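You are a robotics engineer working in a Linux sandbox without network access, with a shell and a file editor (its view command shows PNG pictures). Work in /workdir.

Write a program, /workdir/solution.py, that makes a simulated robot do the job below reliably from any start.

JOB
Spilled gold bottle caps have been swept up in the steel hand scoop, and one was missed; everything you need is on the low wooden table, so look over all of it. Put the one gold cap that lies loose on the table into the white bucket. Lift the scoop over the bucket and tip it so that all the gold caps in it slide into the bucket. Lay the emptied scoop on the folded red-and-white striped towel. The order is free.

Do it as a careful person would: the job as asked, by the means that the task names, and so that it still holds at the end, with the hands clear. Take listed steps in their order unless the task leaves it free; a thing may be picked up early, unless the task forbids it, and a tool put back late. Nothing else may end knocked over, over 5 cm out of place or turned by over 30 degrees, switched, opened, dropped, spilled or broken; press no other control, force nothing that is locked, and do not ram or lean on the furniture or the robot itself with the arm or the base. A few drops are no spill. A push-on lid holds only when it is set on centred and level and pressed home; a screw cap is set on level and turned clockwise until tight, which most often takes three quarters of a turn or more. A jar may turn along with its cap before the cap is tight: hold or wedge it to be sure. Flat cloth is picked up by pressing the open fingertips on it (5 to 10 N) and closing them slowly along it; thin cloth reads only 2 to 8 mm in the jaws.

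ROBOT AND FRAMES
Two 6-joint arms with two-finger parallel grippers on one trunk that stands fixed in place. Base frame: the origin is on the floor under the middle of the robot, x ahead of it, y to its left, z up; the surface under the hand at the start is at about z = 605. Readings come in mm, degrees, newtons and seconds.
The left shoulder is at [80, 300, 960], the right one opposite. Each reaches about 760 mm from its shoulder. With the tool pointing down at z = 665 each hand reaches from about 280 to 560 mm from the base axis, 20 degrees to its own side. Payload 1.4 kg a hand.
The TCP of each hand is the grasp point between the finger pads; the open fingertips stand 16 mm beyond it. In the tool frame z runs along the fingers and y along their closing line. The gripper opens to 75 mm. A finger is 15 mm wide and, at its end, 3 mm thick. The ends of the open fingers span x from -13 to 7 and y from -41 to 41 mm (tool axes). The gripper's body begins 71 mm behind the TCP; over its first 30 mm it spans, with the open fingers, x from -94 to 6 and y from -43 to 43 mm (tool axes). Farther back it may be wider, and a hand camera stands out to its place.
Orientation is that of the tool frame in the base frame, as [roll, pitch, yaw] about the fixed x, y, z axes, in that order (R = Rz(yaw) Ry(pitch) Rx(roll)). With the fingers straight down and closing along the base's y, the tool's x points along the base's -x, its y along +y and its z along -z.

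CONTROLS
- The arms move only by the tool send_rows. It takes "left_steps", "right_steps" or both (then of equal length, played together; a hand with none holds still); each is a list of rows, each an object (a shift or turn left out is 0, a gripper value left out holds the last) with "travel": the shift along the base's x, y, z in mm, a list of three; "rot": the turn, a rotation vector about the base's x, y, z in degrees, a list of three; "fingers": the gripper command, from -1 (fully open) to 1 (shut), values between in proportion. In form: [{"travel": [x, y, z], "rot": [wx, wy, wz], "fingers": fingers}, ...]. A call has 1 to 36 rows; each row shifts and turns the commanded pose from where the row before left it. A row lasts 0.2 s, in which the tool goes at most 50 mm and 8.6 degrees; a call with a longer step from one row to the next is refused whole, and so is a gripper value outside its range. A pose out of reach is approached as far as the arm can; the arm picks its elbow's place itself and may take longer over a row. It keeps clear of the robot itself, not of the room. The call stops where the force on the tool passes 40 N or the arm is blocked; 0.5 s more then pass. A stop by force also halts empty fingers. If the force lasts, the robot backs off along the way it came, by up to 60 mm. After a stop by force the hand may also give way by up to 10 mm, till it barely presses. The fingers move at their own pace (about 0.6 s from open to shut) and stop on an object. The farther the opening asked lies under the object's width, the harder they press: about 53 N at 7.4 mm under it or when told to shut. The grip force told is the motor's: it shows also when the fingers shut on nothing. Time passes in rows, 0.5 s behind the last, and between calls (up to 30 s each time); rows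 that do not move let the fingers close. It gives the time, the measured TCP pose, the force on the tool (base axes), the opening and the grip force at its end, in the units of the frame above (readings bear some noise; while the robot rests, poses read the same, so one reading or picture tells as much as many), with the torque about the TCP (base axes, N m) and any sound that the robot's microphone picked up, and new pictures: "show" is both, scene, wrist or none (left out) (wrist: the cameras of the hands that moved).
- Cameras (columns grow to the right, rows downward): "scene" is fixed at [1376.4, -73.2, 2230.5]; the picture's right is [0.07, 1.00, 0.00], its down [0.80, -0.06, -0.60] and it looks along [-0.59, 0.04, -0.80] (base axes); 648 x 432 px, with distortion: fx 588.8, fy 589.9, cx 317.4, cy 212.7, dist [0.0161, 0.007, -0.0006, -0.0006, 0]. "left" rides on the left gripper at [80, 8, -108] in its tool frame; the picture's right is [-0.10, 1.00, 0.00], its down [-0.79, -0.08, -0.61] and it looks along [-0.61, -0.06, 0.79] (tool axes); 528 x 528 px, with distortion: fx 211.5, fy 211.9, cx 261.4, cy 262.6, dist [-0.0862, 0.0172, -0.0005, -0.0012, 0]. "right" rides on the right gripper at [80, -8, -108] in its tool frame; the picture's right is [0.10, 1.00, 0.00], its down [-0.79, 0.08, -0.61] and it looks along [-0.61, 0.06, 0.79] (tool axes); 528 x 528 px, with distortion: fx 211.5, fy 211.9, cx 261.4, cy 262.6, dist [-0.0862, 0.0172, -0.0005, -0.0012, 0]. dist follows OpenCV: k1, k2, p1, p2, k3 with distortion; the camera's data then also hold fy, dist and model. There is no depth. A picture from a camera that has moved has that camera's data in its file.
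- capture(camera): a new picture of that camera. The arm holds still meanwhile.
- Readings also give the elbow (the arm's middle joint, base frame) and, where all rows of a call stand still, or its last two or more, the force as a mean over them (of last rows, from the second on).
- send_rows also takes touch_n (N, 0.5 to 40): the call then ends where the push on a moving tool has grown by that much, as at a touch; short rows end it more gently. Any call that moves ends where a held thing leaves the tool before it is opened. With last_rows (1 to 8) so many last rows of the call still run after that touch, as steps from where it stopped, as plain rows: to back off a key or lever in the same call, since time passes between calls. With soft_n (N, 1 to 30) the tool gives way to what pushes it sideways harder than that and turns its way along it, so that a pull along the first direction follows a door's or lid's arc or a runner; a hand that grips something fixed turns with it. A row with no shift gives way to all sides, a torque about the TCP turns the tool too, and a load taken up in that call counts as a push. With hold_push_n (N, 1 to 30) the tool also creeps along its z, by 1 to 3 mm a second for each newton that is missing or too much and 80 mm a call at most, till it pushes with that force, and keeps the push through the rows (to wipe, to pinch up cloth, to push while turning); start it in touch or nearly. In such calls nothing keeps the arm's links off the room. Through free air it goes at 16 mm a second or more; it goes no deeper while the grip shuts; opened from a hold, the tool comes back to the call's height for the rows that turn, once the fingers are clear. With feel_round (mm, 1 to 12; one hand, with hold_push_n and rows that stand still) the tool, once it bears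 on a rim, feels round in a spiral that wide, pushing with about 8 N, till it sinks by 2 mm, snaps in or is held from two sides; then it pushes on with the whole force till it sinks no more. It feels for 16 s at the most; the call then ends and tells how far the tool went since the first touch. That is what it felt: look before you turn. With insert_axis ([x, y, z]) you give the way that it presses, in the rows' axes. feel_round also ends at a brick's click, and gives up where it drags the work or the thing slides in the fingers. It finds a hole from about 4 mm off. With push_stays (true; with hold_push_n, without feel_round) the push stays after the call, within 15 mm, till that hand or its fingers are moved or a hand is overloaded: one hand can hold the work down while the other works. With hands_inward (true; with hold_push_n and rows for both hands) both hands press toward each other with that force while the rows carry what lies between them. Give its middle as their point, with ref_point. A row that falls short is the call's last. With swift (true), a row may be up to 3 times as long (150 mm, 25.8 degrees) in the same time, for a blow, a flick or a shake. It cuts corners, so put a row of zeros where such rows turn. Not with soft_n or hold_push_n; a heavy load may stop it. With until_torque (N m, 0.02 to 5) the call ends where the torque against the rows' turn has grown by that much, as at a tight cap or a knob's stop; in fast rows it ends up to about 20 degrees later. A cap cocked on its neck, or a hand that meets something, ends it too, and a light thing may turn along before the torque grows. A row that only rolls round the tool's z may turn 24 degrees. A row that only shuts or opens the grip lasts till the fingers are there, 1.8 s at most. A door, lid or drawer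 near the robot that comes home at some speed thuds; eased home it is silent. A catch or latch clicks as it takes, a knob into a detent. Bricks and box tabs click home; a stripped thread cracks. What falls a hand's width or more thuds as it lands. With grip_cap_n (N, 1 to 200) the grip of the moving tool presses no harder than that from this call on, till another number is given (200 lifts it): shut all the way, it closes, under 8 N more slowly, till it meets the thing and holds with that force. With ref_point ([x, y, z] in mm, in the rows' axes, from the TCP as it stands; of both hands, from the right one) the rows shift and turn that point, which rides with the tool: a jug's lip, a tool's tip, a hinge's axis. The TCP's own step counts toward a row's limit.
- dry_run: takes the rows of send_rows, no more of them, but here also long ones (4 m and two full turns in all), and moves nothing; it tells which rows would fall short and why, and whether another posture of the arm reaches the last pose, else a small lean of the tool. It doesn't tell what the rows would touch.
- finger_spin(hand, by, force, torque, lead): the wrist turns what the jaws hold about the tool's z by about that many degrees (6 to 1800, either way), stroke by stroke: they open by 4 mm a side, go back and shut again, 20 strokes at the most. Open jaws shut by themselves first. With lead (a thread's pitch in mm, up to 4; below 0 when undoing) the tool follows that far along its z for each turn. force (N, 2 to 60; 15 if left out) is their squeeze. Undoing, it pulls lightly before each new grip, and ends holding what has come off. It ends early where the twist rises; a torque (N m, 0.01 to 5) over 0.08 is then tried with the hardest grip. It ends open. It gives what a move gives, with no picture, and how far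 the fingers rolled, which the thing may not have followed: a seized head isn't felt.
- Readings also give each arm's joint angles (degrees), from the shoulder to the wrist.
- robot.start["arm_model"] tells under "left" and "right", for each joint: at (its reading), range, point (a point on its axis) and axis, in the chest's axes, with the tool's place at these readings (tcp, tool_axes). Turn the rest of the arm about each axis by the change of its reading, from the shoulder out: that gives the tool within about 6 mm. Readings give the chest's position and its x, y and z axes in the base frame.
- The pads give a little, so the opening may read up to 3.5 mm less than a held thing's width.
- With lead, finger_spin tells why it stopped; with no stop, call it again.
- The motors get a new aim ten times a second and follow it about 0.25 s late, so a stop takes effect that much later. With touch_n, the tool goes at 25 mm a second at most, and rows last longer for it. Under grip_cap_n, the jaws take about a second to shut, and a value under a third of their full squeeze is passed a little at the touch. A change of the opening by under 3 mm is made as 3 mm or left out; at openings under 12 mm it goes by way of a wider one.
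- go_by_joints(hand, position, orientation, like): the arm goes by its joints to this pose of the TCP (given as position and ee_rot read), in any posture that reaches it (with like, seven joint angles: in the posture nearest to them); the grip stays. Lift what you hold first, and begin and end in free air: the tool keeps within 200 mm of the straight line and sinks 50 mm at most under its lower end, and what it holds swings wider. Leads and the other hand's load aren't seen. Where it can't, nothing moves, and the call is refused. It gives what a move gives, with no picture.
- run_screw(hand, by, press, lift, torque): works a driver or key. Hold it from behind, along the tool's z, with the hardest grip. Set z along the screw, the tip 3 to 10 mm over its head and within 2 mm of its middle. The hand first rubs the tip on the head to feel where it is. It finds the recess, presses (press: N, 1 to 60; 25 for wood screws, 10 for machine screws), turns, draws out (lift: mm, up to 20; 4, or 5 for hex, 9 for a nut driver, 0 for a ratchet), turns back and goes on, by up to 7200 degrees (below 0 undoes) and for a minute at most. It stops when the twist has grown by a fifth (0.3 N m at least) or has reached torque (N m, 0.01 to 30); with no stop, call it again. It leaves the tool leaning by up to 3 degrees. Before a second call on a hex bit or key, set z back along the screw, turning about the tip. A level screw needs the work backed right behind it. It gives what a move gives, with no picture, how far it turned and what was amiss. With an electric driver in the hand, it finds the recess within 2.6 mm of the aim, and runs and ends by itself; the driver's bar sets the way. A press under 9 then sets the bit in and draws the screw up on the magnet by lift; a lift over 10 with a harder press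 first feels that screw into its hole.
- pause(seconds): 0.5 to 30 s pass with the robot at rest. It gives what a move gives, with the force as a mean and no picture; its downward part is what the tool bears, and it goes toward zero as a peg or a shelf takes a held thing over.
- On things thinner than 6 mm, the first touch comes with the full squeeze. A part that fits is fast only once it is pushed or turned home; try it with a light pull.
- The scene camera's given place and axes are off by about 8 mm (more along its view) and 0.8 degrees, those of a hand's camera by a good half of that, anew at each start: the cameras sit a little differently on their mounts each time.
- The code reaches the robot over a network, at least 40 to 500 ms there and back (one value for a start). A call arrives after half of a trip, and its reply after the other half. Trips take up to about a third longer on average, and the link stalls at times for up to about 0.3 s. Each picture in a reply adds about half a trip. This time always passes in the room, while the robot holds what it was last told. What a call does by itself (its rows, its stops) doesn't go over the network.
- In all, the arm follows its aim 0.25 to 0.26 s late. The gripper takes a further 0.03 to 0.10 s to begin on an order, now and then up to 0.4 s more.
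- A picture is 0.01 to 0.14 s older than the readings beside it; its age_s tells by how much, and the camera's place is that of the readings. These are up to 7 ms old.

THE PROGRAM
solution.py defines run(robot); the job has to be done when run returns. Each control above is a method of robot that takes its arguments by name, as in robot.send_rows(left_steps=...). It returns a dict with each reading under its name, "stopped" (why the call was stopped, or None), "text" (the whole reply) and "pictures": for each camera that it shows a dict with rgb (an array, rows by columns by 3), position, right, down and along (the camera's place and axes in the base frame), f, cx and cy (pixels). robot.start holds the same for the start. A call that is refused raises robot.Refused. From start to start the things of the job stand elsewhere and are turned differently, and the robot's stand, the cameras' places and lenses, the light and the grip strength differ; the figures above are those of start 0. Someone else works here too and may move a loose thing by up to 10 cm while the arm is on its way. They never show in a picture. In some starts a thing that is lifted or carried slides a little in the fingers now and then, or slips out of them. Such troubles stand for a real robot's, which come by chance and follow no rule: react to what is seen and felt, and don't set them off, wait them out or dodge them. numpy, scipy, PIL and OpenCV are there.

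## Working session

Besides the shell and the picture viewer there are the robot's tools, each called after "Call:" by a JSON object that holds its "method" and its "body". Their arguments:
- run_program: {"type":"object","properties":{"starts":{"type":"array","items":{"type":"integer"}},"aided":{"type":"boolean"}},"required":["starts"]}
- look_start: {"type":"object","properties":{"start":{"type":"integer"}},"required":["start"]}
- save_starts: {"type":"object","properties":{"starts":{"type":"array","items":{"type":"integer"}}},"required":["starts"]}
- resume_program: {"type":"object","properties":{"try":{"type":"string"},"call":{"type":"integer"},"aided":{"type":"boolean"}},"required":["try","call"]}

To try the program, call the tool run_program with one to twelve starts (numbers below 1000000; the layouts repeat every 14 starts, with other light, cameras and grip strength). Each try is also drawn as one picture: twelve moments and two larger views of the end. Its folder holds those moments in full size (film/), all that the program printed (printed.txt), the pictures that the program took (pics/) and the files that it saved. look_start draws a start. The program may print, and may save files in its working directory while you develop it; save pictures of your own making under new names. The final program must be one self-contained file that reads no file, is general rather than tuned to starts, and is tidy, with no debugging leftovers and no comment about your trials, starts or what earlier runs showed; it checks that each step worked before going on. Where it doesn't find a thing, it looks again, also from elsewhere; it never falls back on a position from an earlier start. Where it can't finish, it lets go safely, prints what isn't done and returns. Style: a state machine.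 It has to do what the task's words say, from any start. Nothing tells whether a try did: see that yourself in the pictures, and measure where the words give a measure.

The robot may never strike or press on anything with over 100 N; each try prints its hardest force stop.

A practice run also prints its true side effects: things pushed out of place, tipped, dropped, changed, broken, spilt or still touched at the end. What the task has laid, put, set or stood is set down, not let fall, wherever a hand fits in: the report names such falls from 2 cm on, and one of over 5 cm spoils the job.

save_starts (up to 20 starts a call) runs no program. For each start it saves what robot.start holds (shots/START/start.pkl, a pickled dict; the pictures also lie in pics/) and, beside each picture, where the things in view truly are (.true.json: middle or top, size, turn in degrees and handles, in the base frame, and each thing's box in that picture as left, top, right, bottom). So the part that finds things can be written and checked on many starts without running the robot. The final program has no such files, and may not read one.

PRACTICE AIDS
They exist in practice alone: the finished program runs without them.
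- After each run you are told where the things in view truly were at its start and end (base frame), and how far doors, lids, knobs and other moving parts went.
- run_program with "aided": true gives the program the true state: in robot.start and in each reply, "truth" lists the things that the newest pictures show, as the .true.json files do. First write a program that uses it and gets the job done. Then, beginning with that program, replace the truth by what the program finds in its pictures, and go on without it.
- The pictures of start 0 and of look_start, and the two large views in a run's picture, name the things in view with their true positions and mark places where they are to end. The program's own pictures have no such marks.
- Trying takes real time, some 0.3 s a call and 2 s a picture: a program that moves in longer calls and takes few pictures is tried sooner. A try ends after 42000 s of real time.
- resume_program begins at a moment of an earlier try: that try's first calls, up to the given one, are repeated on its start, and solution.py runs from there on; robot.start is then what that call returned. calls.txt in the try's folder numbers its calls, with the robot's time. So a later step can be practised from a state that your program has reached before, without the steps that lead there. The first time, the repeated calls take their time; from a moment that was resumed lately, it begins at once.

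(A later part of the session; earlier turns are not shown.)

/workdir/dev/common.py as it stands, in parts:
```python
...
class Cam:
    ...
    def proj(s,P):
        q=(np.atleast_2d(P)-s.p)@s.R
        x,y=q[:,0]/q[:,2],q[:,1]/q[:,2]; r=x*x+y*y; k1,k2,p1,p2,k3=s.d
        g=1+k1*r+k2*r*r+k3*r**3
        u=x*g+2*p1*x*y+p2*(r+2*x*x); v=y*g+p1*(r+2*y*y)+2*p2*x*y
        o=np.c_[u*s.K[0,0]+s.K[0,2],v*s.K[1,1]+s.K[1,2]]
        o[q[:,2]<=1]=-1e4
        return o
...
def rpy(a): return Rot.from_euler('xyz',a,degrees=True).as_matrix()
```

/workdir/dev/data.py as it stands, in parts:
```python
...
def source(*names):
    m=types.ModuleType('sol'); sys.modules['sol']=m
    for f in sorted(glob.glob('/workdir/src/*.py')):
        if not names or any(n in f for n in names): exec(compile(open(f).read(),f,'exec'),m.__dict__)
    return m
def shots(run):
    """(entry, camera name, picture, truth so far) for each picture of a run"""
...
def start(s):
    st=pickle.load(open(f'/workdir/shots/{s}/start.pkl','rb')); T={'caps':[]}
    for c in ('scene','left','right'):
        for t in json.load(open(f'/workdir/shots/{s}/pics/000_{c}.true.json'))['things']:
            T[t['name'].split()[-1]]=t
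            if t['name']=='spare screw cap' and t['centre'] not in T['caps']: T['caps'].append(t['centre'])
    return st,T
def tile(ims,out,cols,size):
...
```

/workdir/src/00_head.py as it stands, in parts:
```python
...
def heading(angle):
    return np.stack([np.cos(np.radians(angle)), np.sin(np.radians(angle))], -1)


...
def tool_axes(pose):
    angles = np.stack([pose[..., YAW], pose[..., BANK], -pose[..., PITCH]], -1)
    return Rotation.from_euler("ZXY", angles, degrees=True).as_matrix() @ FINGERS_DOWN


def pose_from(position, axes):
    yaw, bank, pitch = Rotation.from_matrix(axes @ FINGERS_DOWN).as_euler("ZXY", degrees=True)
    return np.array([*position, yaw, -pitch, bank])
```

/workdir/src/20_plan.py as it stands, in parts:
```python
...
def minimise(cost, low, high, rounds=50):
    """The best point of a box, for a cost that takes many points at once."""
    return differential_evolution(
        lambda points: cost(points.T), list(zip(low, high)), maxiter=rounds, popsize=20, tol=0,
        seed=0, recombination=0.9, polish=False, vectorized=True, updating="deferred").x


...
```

View /tmp/s.png

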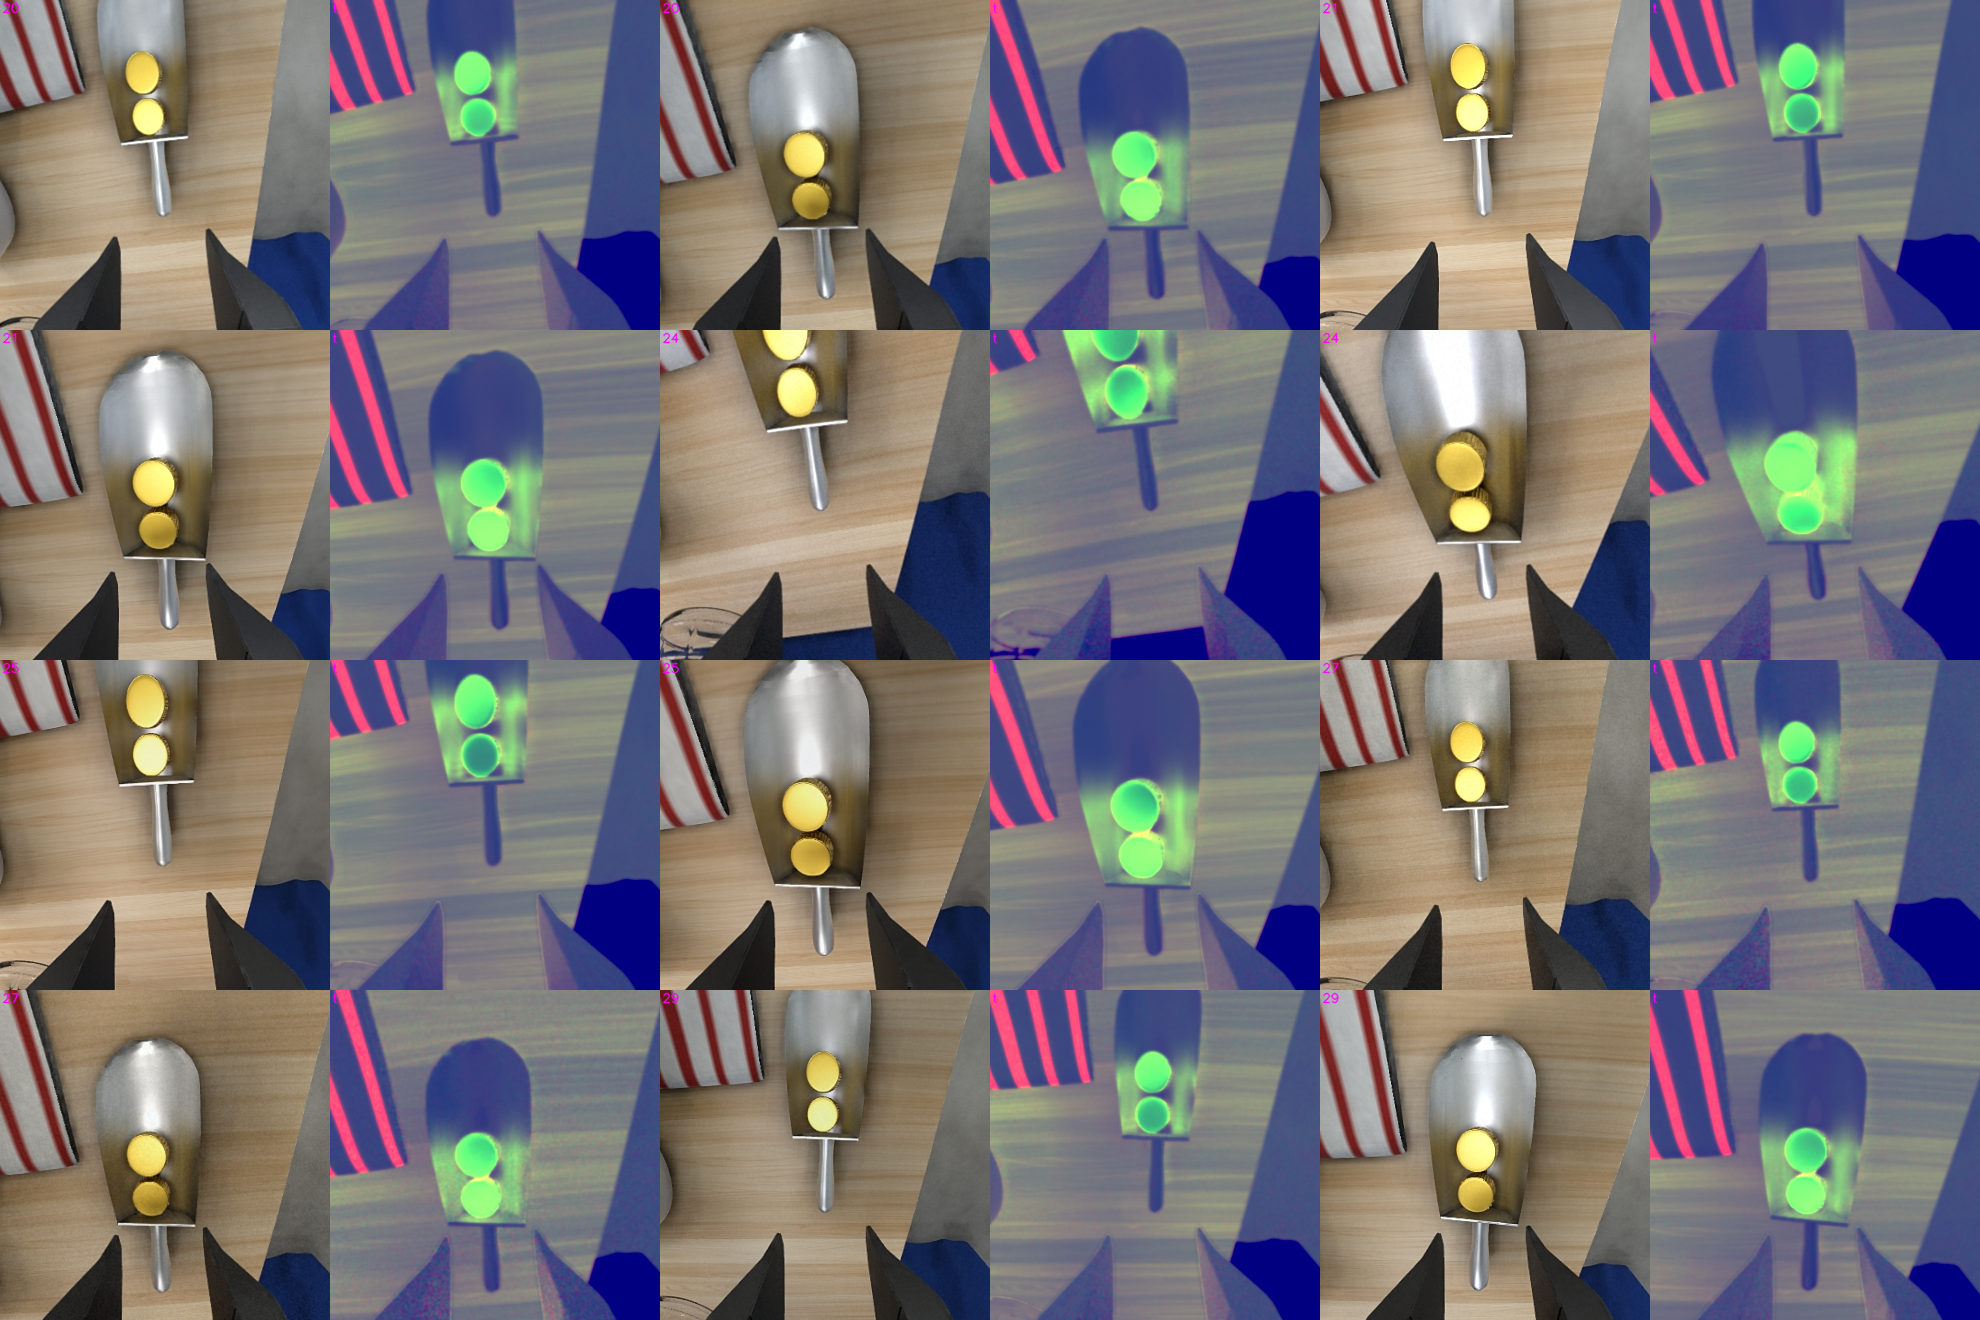

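```bash
cd /workdir && cat > /tmp/a.py <<'E'
import sys; sys.path.insert(0,'/workdir/dev')
from data import *
from common import Cam,rpy
np.set_printoptions(precision=2,suppress=True,linewidth=220)
M=[]
for s in range(20):
    st,T=start(s)
    for c in ('left','right'):
        A=rpy(st[c+'_ee_rot']); p=st['pictures'][c]
        M.append(np.r_[(np.array(p['position'])-st[c+'_position'])@A,np.array(p['along'])@A,p['f']])
M=np.array(M); print(M[:16:2]); print(M[::2].min(0),M[::2].max(0)); print(M[1::2].min(0),M[1::2].max(0))
ims=[]
for s in range(20,32):
    L=list(shots(f'007_start{s}'))
    for i in (4,22):
        e,c,p,T=L[i]; cam=Cam(p); A=rpy(e[c+'_ee_rot']); g=e[c+'_finger_gap']/2
        if i==4: print(s,(cam.p-e[c+'_position'])@A)
        ctr=cam.proj(e[c+'_position']+A@[0,0,8])[0].astype(int); k=3
        im=cv2.resize(p['rgb'][ctr[1]-40:ctr[1]+40,ctr[0]-80:ctr[0]+80],None,fx=k,fy=k,interpolation=cv2.INTER_CUBIC)
        for sg in(-1,1):
            P=np.array([[7,sg*g,-20],[7,sg*g,16],[-13,sg*g,16]])
            uv=(cam.proj(e[c+'_position']+P@A.T)-ctr+[80,40]+.5)*k
            cv2.polylines(im,[uv.astype(np.int32)],False,(255,0,0),1)
        ims.append((f'{s}{c[0]}',im))
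W=np.vstack([np.hstack([im for _,im in ims[r*4:r*4+4]]) for r in range(6)]); cv2.imwrite('/tmp/s.png',W[...,::-1])
E
python /tmp/a.py
```

```text
[[  80.6     7.49 -108.24   -0.61   -0.06    0.79  211.5 ]
 [  79.03    7.57 -108.48   -0.61   -0.06    0.79  211.5 ]
 [  78.94    8.11 -108.21   -0.61   -0.06    0.79  211.5 ]
 [  78.98    7.51 -108.44   -0.61   -0.06    0.79  211.5 ]
 [  78.94    7.51 -108.51   -0.61   -0.06    0.79  211.5 ]
 [  79.27    8.51 -108.42   -0.61   -0.06    0.79  211.5 ]
 [  79.91    7.34 -108.79   -0.61   -0.06    0.79  211.5 ]
 [  81.84    6.88 -107.1    -0.61   -0.06    0.79  211.5 ]]
[  78.65    6.88 -108.79   -0.61   -0.06    0.79  211.5 ] [  81.84    8.77 -107.1    -0.61   -0.06    0.79  211.5 ]
[  79.01   -8.76 -107.97   -0.61    0.06    0.79  211.5 ] [  80.46   -7.   -107.34   -0.61    0.06    0.79  211.5 ]
20 [  80.15   -8.54 -107.49]
21 [  79.66   -8.2  -107.65]
22 [  80.07   -8.37 -107.61]
23 [  79.49   -7.61 -107.68]
24 [  80.18   -8.39 -108.1 ]
25 [  79.36   -7.39 -107.58]
26 [  79.2    -7.84 -107.61]
27 [  78.06   -7.89 -105.81]
28 [  80.48   -8.3  -107.84]
29 [  80.5    -7.08 -107.59]
30 [  80.92   -7.36 -106.83]
31 [  79.37   -7.25 -107.24]
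```

View /tmp/s.png

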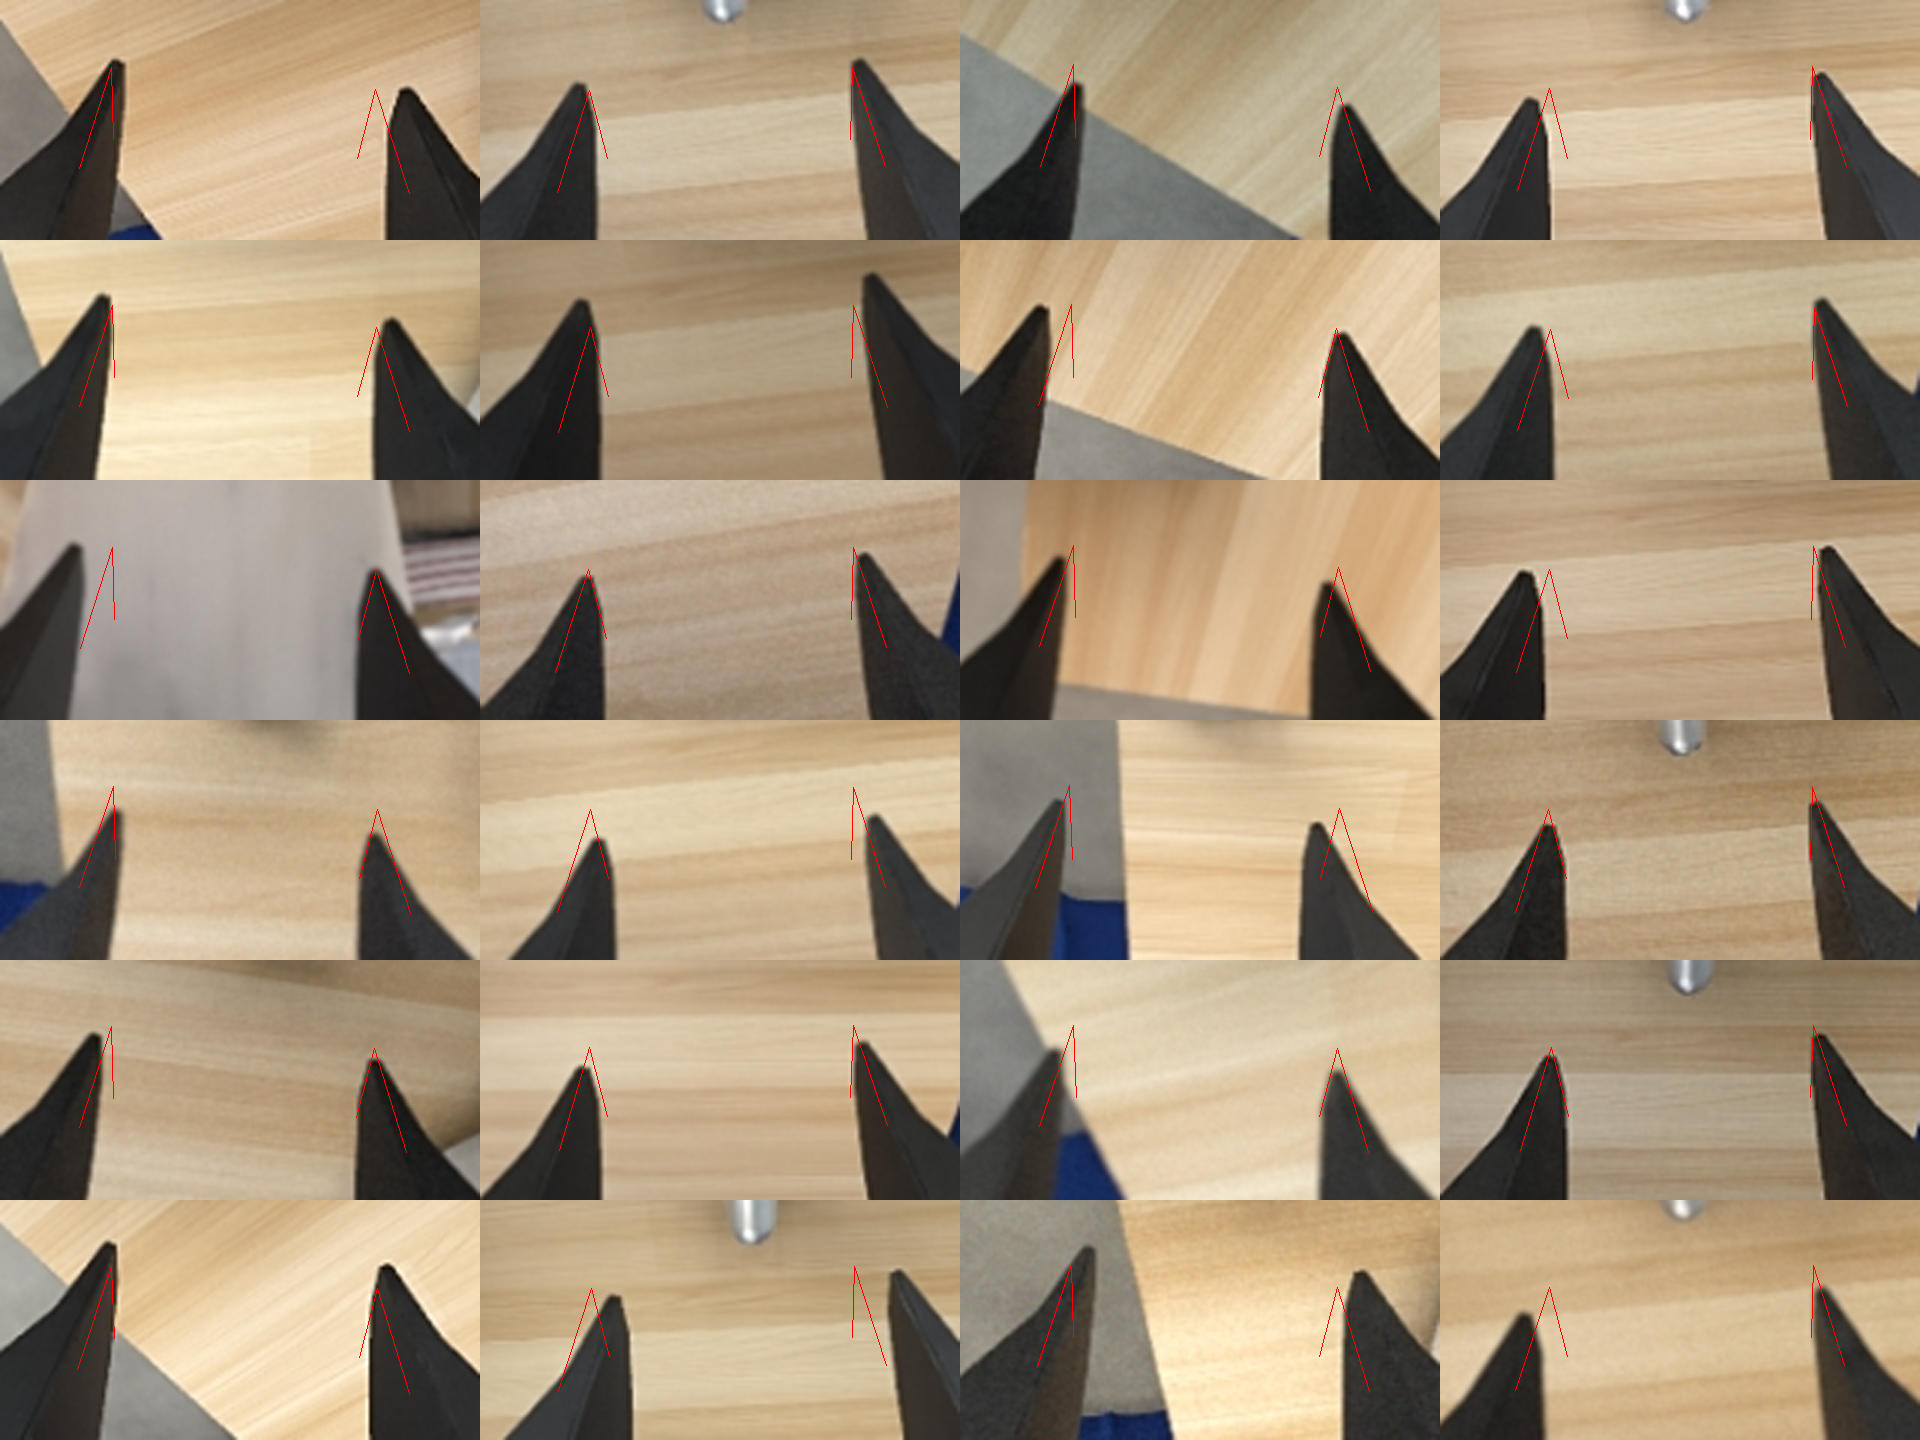

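```bash
cd /workdir && cat > /tmp/a.py <<'E'
import sys; sys.path.insert(0,'/workdir/dev')
from data import *
from common import Cam,rpy
from scipy import ndimage
S=source('00','20')
np.set_printoptions(precision=1,suppress=True,linewidth=220)
L=list(shots('007_start27'))
print([((Cam(p).p-e[c+'_position'])@rpy(e[c+'_ee_rot'])).round(1).tolist() for e,c,p,T in L if c=='right'][::3])
def edges(g):
    t=np.linspace(0,1,12)[:,None]
    outer=np.array([7,3,14])*(1-t)+np.array([7,7.5,-10])*t
    inner=np.array([6,0,16])*(1-t[::2])+np.array([-5,0,16])*t[::2]
    tip=np.array([[7,1.,16],[7,2.,16]]*2)
    P=np.vstack([outer,inner,tip])+[0,g,0]
    N=np.vstack([np.tile([0,1,0],(12,1)),np.tile([0,-1,0],(6,1)),np.tile([.8,0,.6],(4,1))])
    return np.vstack([P,P*[1,-1,1]]),np.vstack([N,N*[1,-1,1]])
items=[]
for s in range(20):
    st,T=start(s); items+=[(st,c,st['pictures'][c]) for c in('left','right')]
for s in range(20,32):
    L=list(shots(f'007_start{s}')); items+=[L[i][:3] for i in (1,2)]
offs=[];A1=[];A2=[]
for e,c,p in items:
    cam=Cam(p); A=rpy(e[c+'_ee_rot']); g=e[c+'_finger_gap']/2; t=np.array(e[c+'_position'])
    v=np.log(cv2.GaussianBlur(p['rgb'].astype(np.float32),(0,0),0.8).max(2)+10)
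    P,N=edges(g)
    def at(Q):
        uv=cam.proj(t+Q.reshape(-1,3)@A.T); return ndimage.map_coordinates(v,uv.T[::-1],order=1).reshape(Q.shape[:-1])
    def cost(o):
        Q=P-o[:,None]
        return np.tanh(at(Q-1*N)-at(Q+1*N)).mean(1)+0.5*np.tanh(at(Q-1.5*N)-at(Q+4*N)).mean(1)
    o=S.minimise(cost,[-15]*3,[15]*3,60); offs.append(np.r_[o,cost(o[None])])
    a,b=np.meshgrid(np.arange(-10,40,.125),np.arange(25,-70,-.125))
    A1+=[at(np.stack([7+0*a,sg*(g+a),b],-1)-o) for sg in(1,-1)]
    a,b=np.meshgrid(np.arange(20,-90,-.125),np.arange(25,-70,-.125))
    A2+=[at(np.stack([a,sg*g+0*a,b],-1)-o) for sg in(1,-1)]
offs=np.array(offs); print(offs.mean(0),offs.std(0),offs.min(0),offs.max(0))
im=np.hstack([np.mean(A1,0),np.mean(A2,0)]); im=((im-im.min())/np.ptp(im)*255).astype(np.uint8); im=np.dstack([im]*3)
im[40::80]=(0,0,255); im[:,::80]=(0,0,255); cv2.imwrite('/tmp/s.png',im)
E
python /tmp/a.py
```

```text
[[77.9, -7.9, -106.2], [77.9, -7.9, -106.0], [77.7, -8.3, -106.1], [79.0, -7.8, -105.8], [78.9, -8.4, -106.1], [79.1, -7.8, -105.7], [78.2, -8.1, -105.9]]
[ 1.4  0.8  1.6 -0.8] [5.1 3.1 5.3 0.1] [-10.9  -7.3 -14.2  -1. ] [14.5 12.9 11.4 -0.6]
```

View /tmp/s.png

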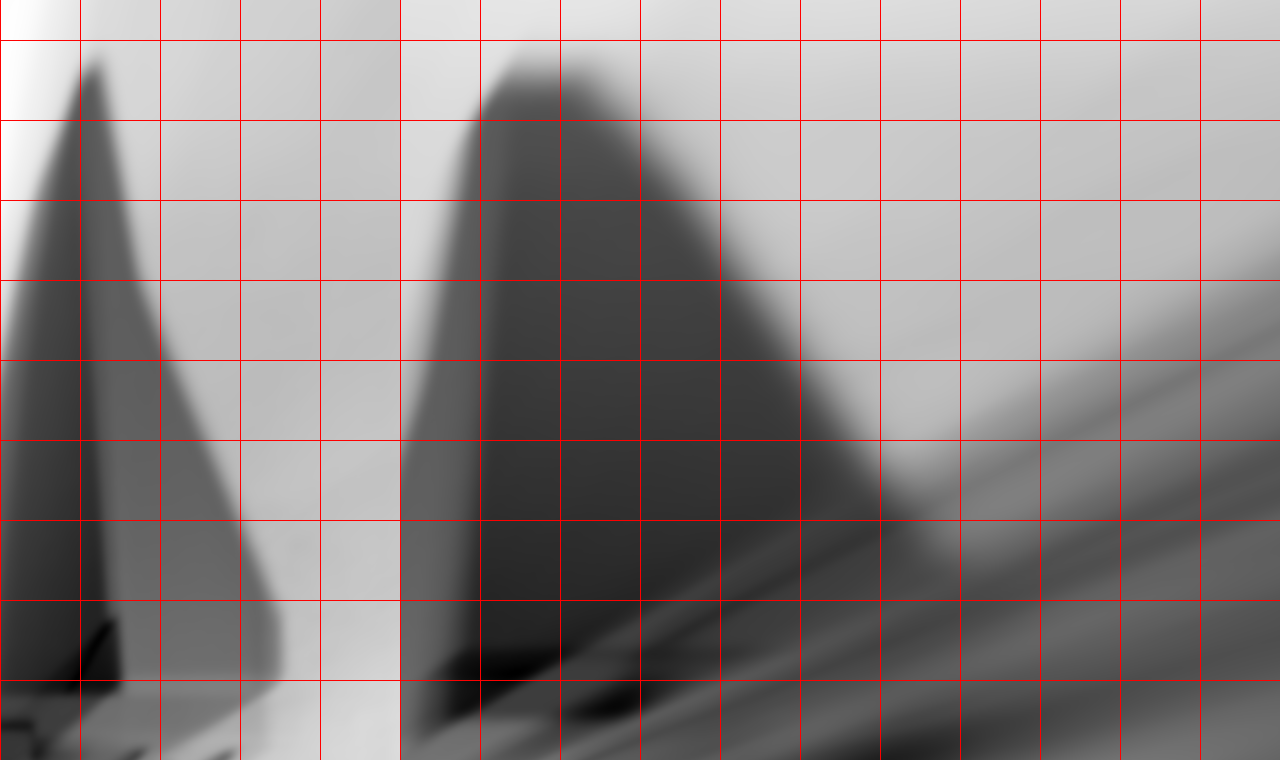

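```bash
cd /workdir && cat > /tmp/a.py <<'E'
import sys; sys.path.insert(0,'/workdir/dev')
from data import *
from common import Cam
ims=[]
a=np.radians(np.arange(0,360,10))
for s in (22,24,27):
    L=list(shots(f'007_start{s}'))
    for i in (3,19,18,28):
        e,c,p,T=L[i]; im=p['rgb'].copy(); cam=Cam(p); B=T['bucket']['centre']
        for r,z in((137,868),(100,609)):
            for u in cam.proj(np.c_[B[0]+r*np.cos(a),B[1]+r*np.sin(a),z+0*a]):
                if abs(u).max()<1e4: cv2.circle(im,tuple(int(x) for x in u.round()),1,(0,200,0),-1)
        ims.append((f'{s}/{i}',im))
tile(ims,'/tmp/s.png',4,490)
E
python /tmp/a.py
```

```text
(no output)
```

View /tmp/s.png

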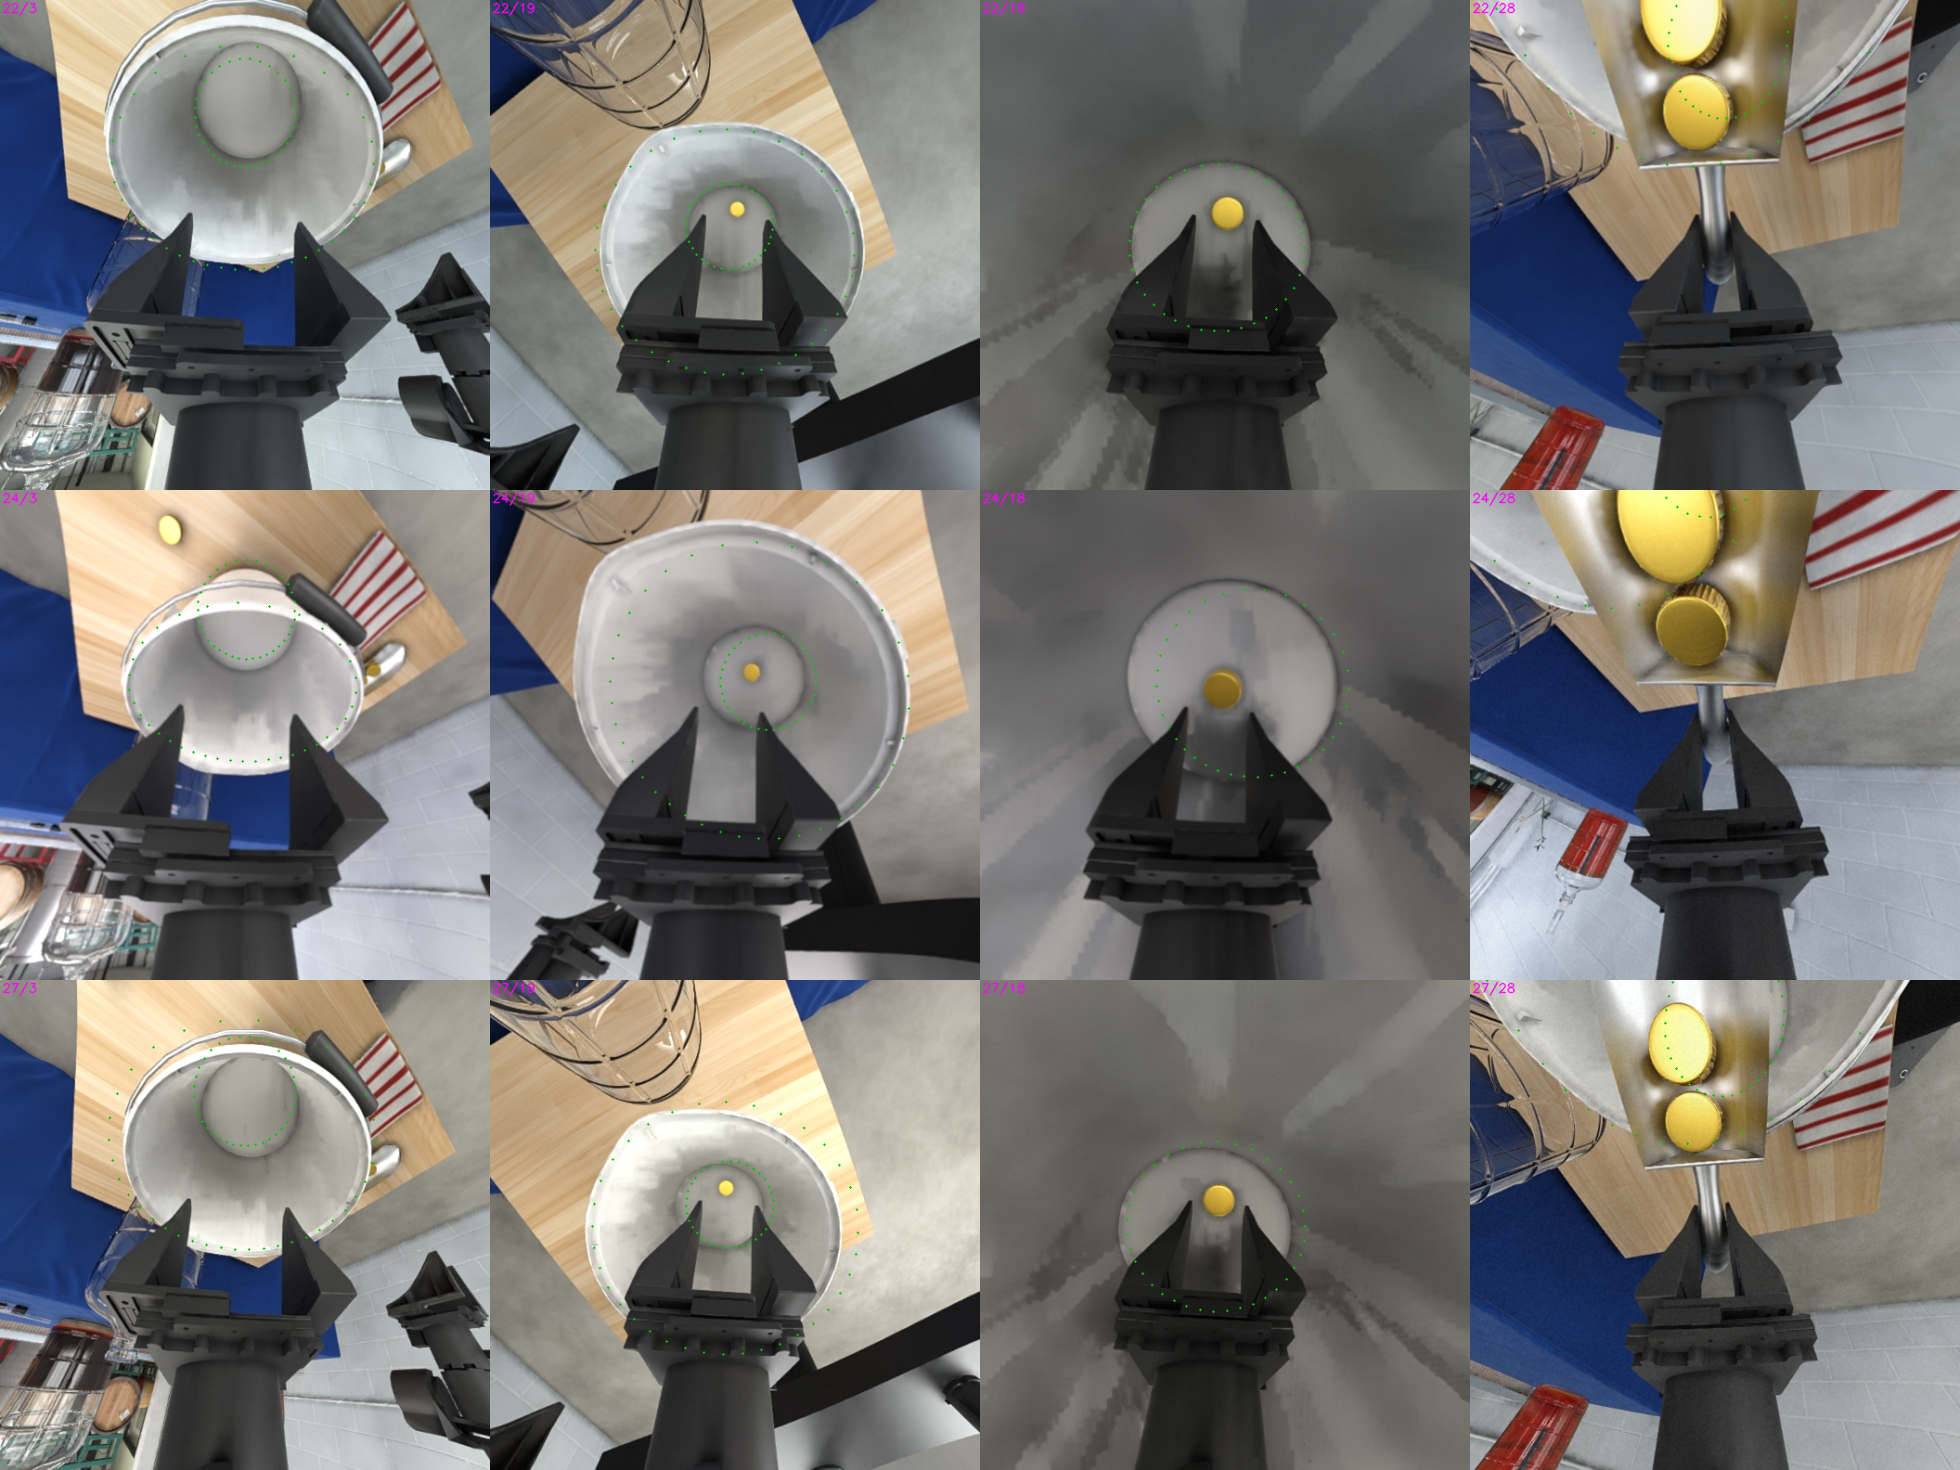

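```bash
cd /workdir && cat > /tmp/a.py <<'E'
import sys; sys.path.insert(0,'/workdir/dev')
from data import *
from common import rpy
S=source('00')
for s in range(20,32):
    out=[]
    for e,c,p,T in shots(f'007_start{s}'):
        if c=='left' and 5<e['left_finger_gap']<30:
            A=rpy(e['left_ee_rot']); P=S.pose_from(e['left_position'],A); t=T['scoop']
            q=(np.array(t['centre'])-P[:3])@A; h=(np.array(t['handles'][0])-P[:3])@A
            out.append(f"{q[0]:.0f},{q[1]:.0f},{q[2]:.0f}/{h[2]:.0f}|{t['tilt']}:{P[4]:.0f}"); g=(e['left_finger_gap'],e['left_grasp_force'])
    print(s,g,'  '.join(out[i] for i in (0,1,2,4,6,7,9,10) if i<len(out)))
E
python /tmp/a.py
```

```text
20 (20.9, 52.4) 65,-1,5/3|1:1  65,-1,10/4|3:-4  64,-0,10/4|10:-5  65,0,10/4|29:25  66,-0,10/3|58:55  67,0,10/4|10:-4  57,-2,34/8|23:1  64,-1,6/2|10:0
21 (21.0, 60.1) 64,-1,3/-1|0:0  63,-1,6/1|5:-5  62,-0,-1/-3|11:-5  64,-1,5/-1|28:25  67,-1,5/-1|56:54  64,-2,5/-2|10:-5  64,-4,10/-0|7:1  63,-2,2/-2|5:0
22 (21.2, 49.7) 66,-1,3/1|1:0  64,-2,7/2|4:-4  66,-1,8/1|11:-5  67,-2,5/-1|29:25  67,-3,4/-2|57:54  67,-0,9/3|10:-4  65,-2,7/1|3:1  64,-1,3/-1|5:0
23 (21.2, 52.7) 63,-1,-6/0|2:9  63,-2,-4/0|5:3  63,-1,-6/-0|19:3  64,-3,-7/-2|31:33  63,-2,-8/-3|56:62  66,0,-5/-1|19:4  63,-1,-5/-0|2:9  62,-2,-6/-0|1:9
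24 (20.8, 57.9) 63,-3,-17/1|5:19  63,-2,-16/3|8:14  66,2,-9/3|18:13  66,-0,-10/1|37:43  64,1,-12/-1|62:73  69,2,-7/3|21:14  67,-1,-3/4|11:19  62,1,-16/2|9:19
25 (21.1, 49.8) 62,-1,-4/0|1:7  62,-2,0/1|3:2  60,-1,1/2|15:2  61,0,4/4|32:32  63,-0,5/6|59:61  62,-1,3/3|14:2  61,-1,1/1|4:8  61,-1,-4/-0|1:8
26 (20.7, 58.9) 64,-2,-5/-1|0:7  62,-2,-1/2|4:2  63,-0,-8/-2|24:2  64,-3,-11/-5|33:32  63,-5,-13/-7|57:61  66,0,-7/-1|24:2  63,-4,2/2|9:8  61,-3,-5/1|8:7
27 (21.1, 54.0) 64,-5,4/1|0:1  61,-6,13/3|1:-5  59,-6,17/5|12:-5  60,-6,17/4|36:25  60,-7,16/4|64:54  61,-5,17/5|12:-5  59,-5,16/4|8:1  59,-5,5/1|5:1
28 (21.1, 52.7) 62,-2,-6/-2|0:7
29 (20.6, 60.2) 63,-9,2/-2|9:1  63,-9,3/0|10:-4  56,-12,5/0|23:-5  59,-10,10/4|37:26  64,-7,13/7|62:55  58,-12,6/1|21:-4  58,-9,4/-1|9:1  56,-9,2/-2|9:1
30 (20.5, 56.5) 63,-1,4/-0|1:0  63,-4,10/1|4:-5  57,-2,15/4|9:-5  57,2,20/9|31:25  58,1,27/13|64:54  58,-2,18/5|12:-5  58,-3,20/3|14:1  60,-3,4/-0|7:0
31 (20.7, 58.0) 62,-3,3/-1|0:0  60,-4,15/2|4:-4  61,-5,13/0|23:-5  62,-6,12/-1|40:25  63,-7,11/-2|66:54  64,-4,14/1|24:-4  60,-5,17/2|11:1  62,-3,-0/-1|7:1
```

```bash
cd /workdir && cat > src/10_see.py <<'E'
# ---------------------------------------------------------------- seeing

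WOOD_TINT = np.array([0.145, 0.23])


def ramp(value, low, high):
    return np.clip((value - low) / (high - low), 0.0, 1.0)


def circle(radius, z, count=48):
    return np.c_[radius * heading(np.arange(count) * 360 / count), np.full(count, z)]


def mirrored_outline(*edges):
    """Points and outward normals along edges (corners, normal, spacing), on both sides of y = 0."""
    rows = [np.r_[point, normal]
            for start, end, normal, count in edges for point in np.linspace(start, end, count)]
    rows = np.vstack([rows, np.multiply(rows, [1, -1, 1, 1, -1, 1])])
    return rows[:, :3], rows[:, 3:]


def finger_outline(gap):
    y = gap / 2
    return mirrored_outline(
        ((5.5, y + 1, 14.5), (5.5, y + 2, 14.5), (0.8, 0, 0.6), 4),
        ((5.5, y + 3, 12.5), (5.5, y + 7.5, -11.5), (0, 1, 0), 12),
        ((5.5, y + 7.5, -11.5), (5.5, y + 17, -34), (0, 1, 0), 8),
        ((4.5, y, 14.5), (-6.5, y, 14.5), (0, -1, 0), 6),
        ((-6.5, y, 14.5), (-31.5, y, -22.5), (0, -1, 0), 8))


class View:
    """A picture from a hand's camera, read as wood, gold, red and white.

    Tints are logarithms of the ratios red to green and green to blue, less the camera's cast.
    """

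    def __init__(self, picture, pose, gap, cast=0.0, mount_error=np.zeros(3)):
        self.pose, self.gap = pose.copy(), gap
        self.position = picture["position"] + tool_axes(pose) @ mount_error
        self.axes = np.transpose([picture["right"], picture["down"], picture["along"]])
        self.focal = np.array([picture["f"], picture.get("fy", picture["f"])])
        self.centre = np.array([picture["cx"], picture["cy"]])
        self.distortion = picture.get("dist", np.zeros(5))

        self.logs = np.log(cv2.GaussianBlur(np.float32(picture["rgb"]), (0, 0), 0.8) + 10)
        self.tint = -np.diff(self.logs, axis=2) - cast
        reddish, yellowish = self.tint[..., 0], self.tint[..., 1]
        warmth = self.tint @ WOOD_TINT / (WOOD_TINT @ WOOD_TINT)
        brassy = yellowish - 1.6 * reddish
        self.wood = ramp(warmth, 0.35, 0.7) * ramp(brassy, 0.2, 0.1) * ramp(brassy, -0.3, -0.15)
        self.gold = ramp(brassy, 0.12, 0.28) * ramp(yellowish, 0.15, 0.3)
        self.red = ramp(reddish - abs(yellowish), 0.2, 0.4)
        self.grey = ramp(abs(self.tint).sum(2), 0.3, 0.12)
        self.white = self.logs.min(2) + 0.5 * self.grey

        self.clear = np.ones(self.wood.shape, np.float32)
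        for side in (-1, 1):
            y = gap / 2
            self.hide(self.from_tool([(7, y - 1, 17), (7, y + 4, 17), (7, y + 29, -55), (7, y + 29, -70),
                                      (-8, y - 1, 17), (-70, y - 1, -65)] * np.array([1, side, 1])))
        self.hide(self.from_tool([(x, side * y, z) for side in (-1, 1) for x, y, z in (
            (7, gap / 2 + 27, -59), (7, 46, -82), (-30, 36, -150))]))

    def from_tool(self, points):
        return self.pose[:3] + np.asarray(points) @ tool_axes(self.pose).T

    def _stretch(self, flat):
        k1, k2, _, _, k3 = self.distortion
        return np.polyval([k3, k2, k1, 1], (flat ** 2).sum(-1, keepdims=True))

    def project(self, points):
        local = (points - self.position) @ self.axes
        flat = local[..., :2] / np.maximum(local[..., 2:], 1e-3)
        flat /= np.maximum(np.linalg.norm(flat, axis=-1, keepdims=True) / 4, 1)
        return self.centre + self.focal * flat * self._stretch(flat)

    def on_plane(self, pixels, z):
        """Where the pixels' rays meet the level plane at that height."""
        flat = distorted = (pixels - self.centre) / self.focal
        for _ in range(12):
            flat = distorted / self._stretch(flat)
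        rays = flat @ self.axes[:, :2].T + self.axes[:, Z]
        return self.position + rays * (z - self.position[Z]) / np.minimum(rays[..., 2:], -1e-3)

    def sample(self, feature, points):
        """The feature where the points show, and how far they are in sight."""
        where = np.moveaxis(self.project(points), -1, 0)[::-1]
        return (ndimage.map_coordinates(feature, where, order=1),
                ndimage.map_coordinates(self.clear, where, order=1))

    def step(self, feature, points, normals, width):
        """How much the feature falls from inside to outside across an outline."""
        (inner, outer), sight = self.sample(feature, np.stack([points - width * normals, points + width * normals]))
        return (inner - outer) * sight.prod(0)

    def hide(self, points):
        """Leaves out the part of the picture that these points span."""
        cv2.fillConvexPoly(self.clear, cv2.convexHull(np.int32(self.project(points).round())), 0)


def colour_cast(view):
    """What the camera adds to every tint, judged from the table's wood."""
    tints = view.tint[(abs(view.tint - [0.2, 0.3]) < 0.2).all(2) & (view.logs.min(2) > 4)]
    wood = WOOD_TINT
    for _ in range(3):
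        woody = tints[tints.sum(1) > wood.sum() - 0.15]
        wood = np.median(woody, 0) if len(woody) > 2000 else wood
    return wood - WOOD_TINT


def mount_error(view):
    """How far the camera is from its stated place on the hand, judged from the dark fingers."""
    points, normals = finger_outline(view.gap)
    normals = normals @ tool_axes(view.pose).T
    brightness = view.logs.max(2)
    view.clear[:] = 1

    def cost(errors):
        shifted = view.from_tool(points - errors[:, None])
        return (sum(np.tanh(view.step(brightness, shifted, normals, width)).mean(1) for width in (0.8, 2))
                + 2e-4 * (errors ** 2).sum(1))

    return minimise(cost, [-18] * 3, [18] * 3, rounds=60)


E
cat > dev/views.py <<'E'
import sys,os; sys.path.insert(0,'/workdir/dev')
from data import *
from common import rpy
S=source('00_','10_','11_','20_')
def pose(e,c): return S.pose_from(e[c+'_position'],rpy(e[c+'_ee_rot']))
_cal={}
def calib(key,e,c,p):
    if (key,c) not in _cal:
        v=S.View(p,pose(e,c),e[c+'_finger_gap']); _cal[key,c]=S.colour_cast(v),S.mount_error(v)
    return _cal[key,c]
def views(run,pick=lambda i,e,c:True):
    """calibrated hand views of a run (or of a saved start, by number)"""
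    if isinstance(run,int):
        st,T=start(run); L=[(st,c,st['pictures'][c],T) for c in('scene','right','left')]
    else: L=list(shots(run))
    for e,c,p,T in L[:3]:
        if c!='scene': calib(run,e,c,p)
    for i,(e,c,p,T) in enumerate(L):
        if c!='scene' and pick(i,e,c):
            v=S.View(p,pose(e,c),e[c+'_finger_gap'],*_cal[run,c]); v.rgb=p['rgb']; v.T=T; v.label=f'{str(run).replace("_start","s")}/{i}'; v.name=c; v.e=e
            yield v
def dots(v,im,P,col=(0,255,0),k=1,r=1):
    for u in (v.project(np.atleast_2d(P))+.5)*k-.5: cv2.circle(im,tuple(int(x) for x in u.round()),r,col,-1)
R7=[f'007_start{s}' for s in range(20,32)]
E
cat > /tmp/a.py <<'E'
import sys,time; sys.path.insert(0,'/workdir/dev')
from views import *
ims=[]
for r in R7:
    t=time.time(); o=[]
    for v in views(r,lambda i,e,c:i in(1,2,4,7,22,24)):
        if len(ims)<24 and v.label.endswith(('/1','/24')):
            im=np.dstack([v.red*255+v.wood*120+v.gold*255,v.wood*80+v.gold*255,v.grey*200])*(0.4+0.6*v.clear[...,None]); ims.append((v.label,im*0.7+0.3*v.rgb))
        o.append(str(S.mount_error(v).round(1)))
    print(r[-2:],_cal[r,'right'][1].round(1),_cal[r,'left'][1].round(1),'resid',*o[1:],round(time.time()-t,1))
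tile(ims,'/tmp/s.png',6,330)
E
python /tmp/a.py
```

```text
Traceback (most recent call last):
  File "/tmp/a.py", line 10, in <module>
    print(r[-2:],_cal[r,'right'][1].round(1),_cal[r,'left'][1].round(1),'resid',*o[1:],round(time.time()-t,1))
                 ^^^^
NameError: name '_cal' is not defined
```

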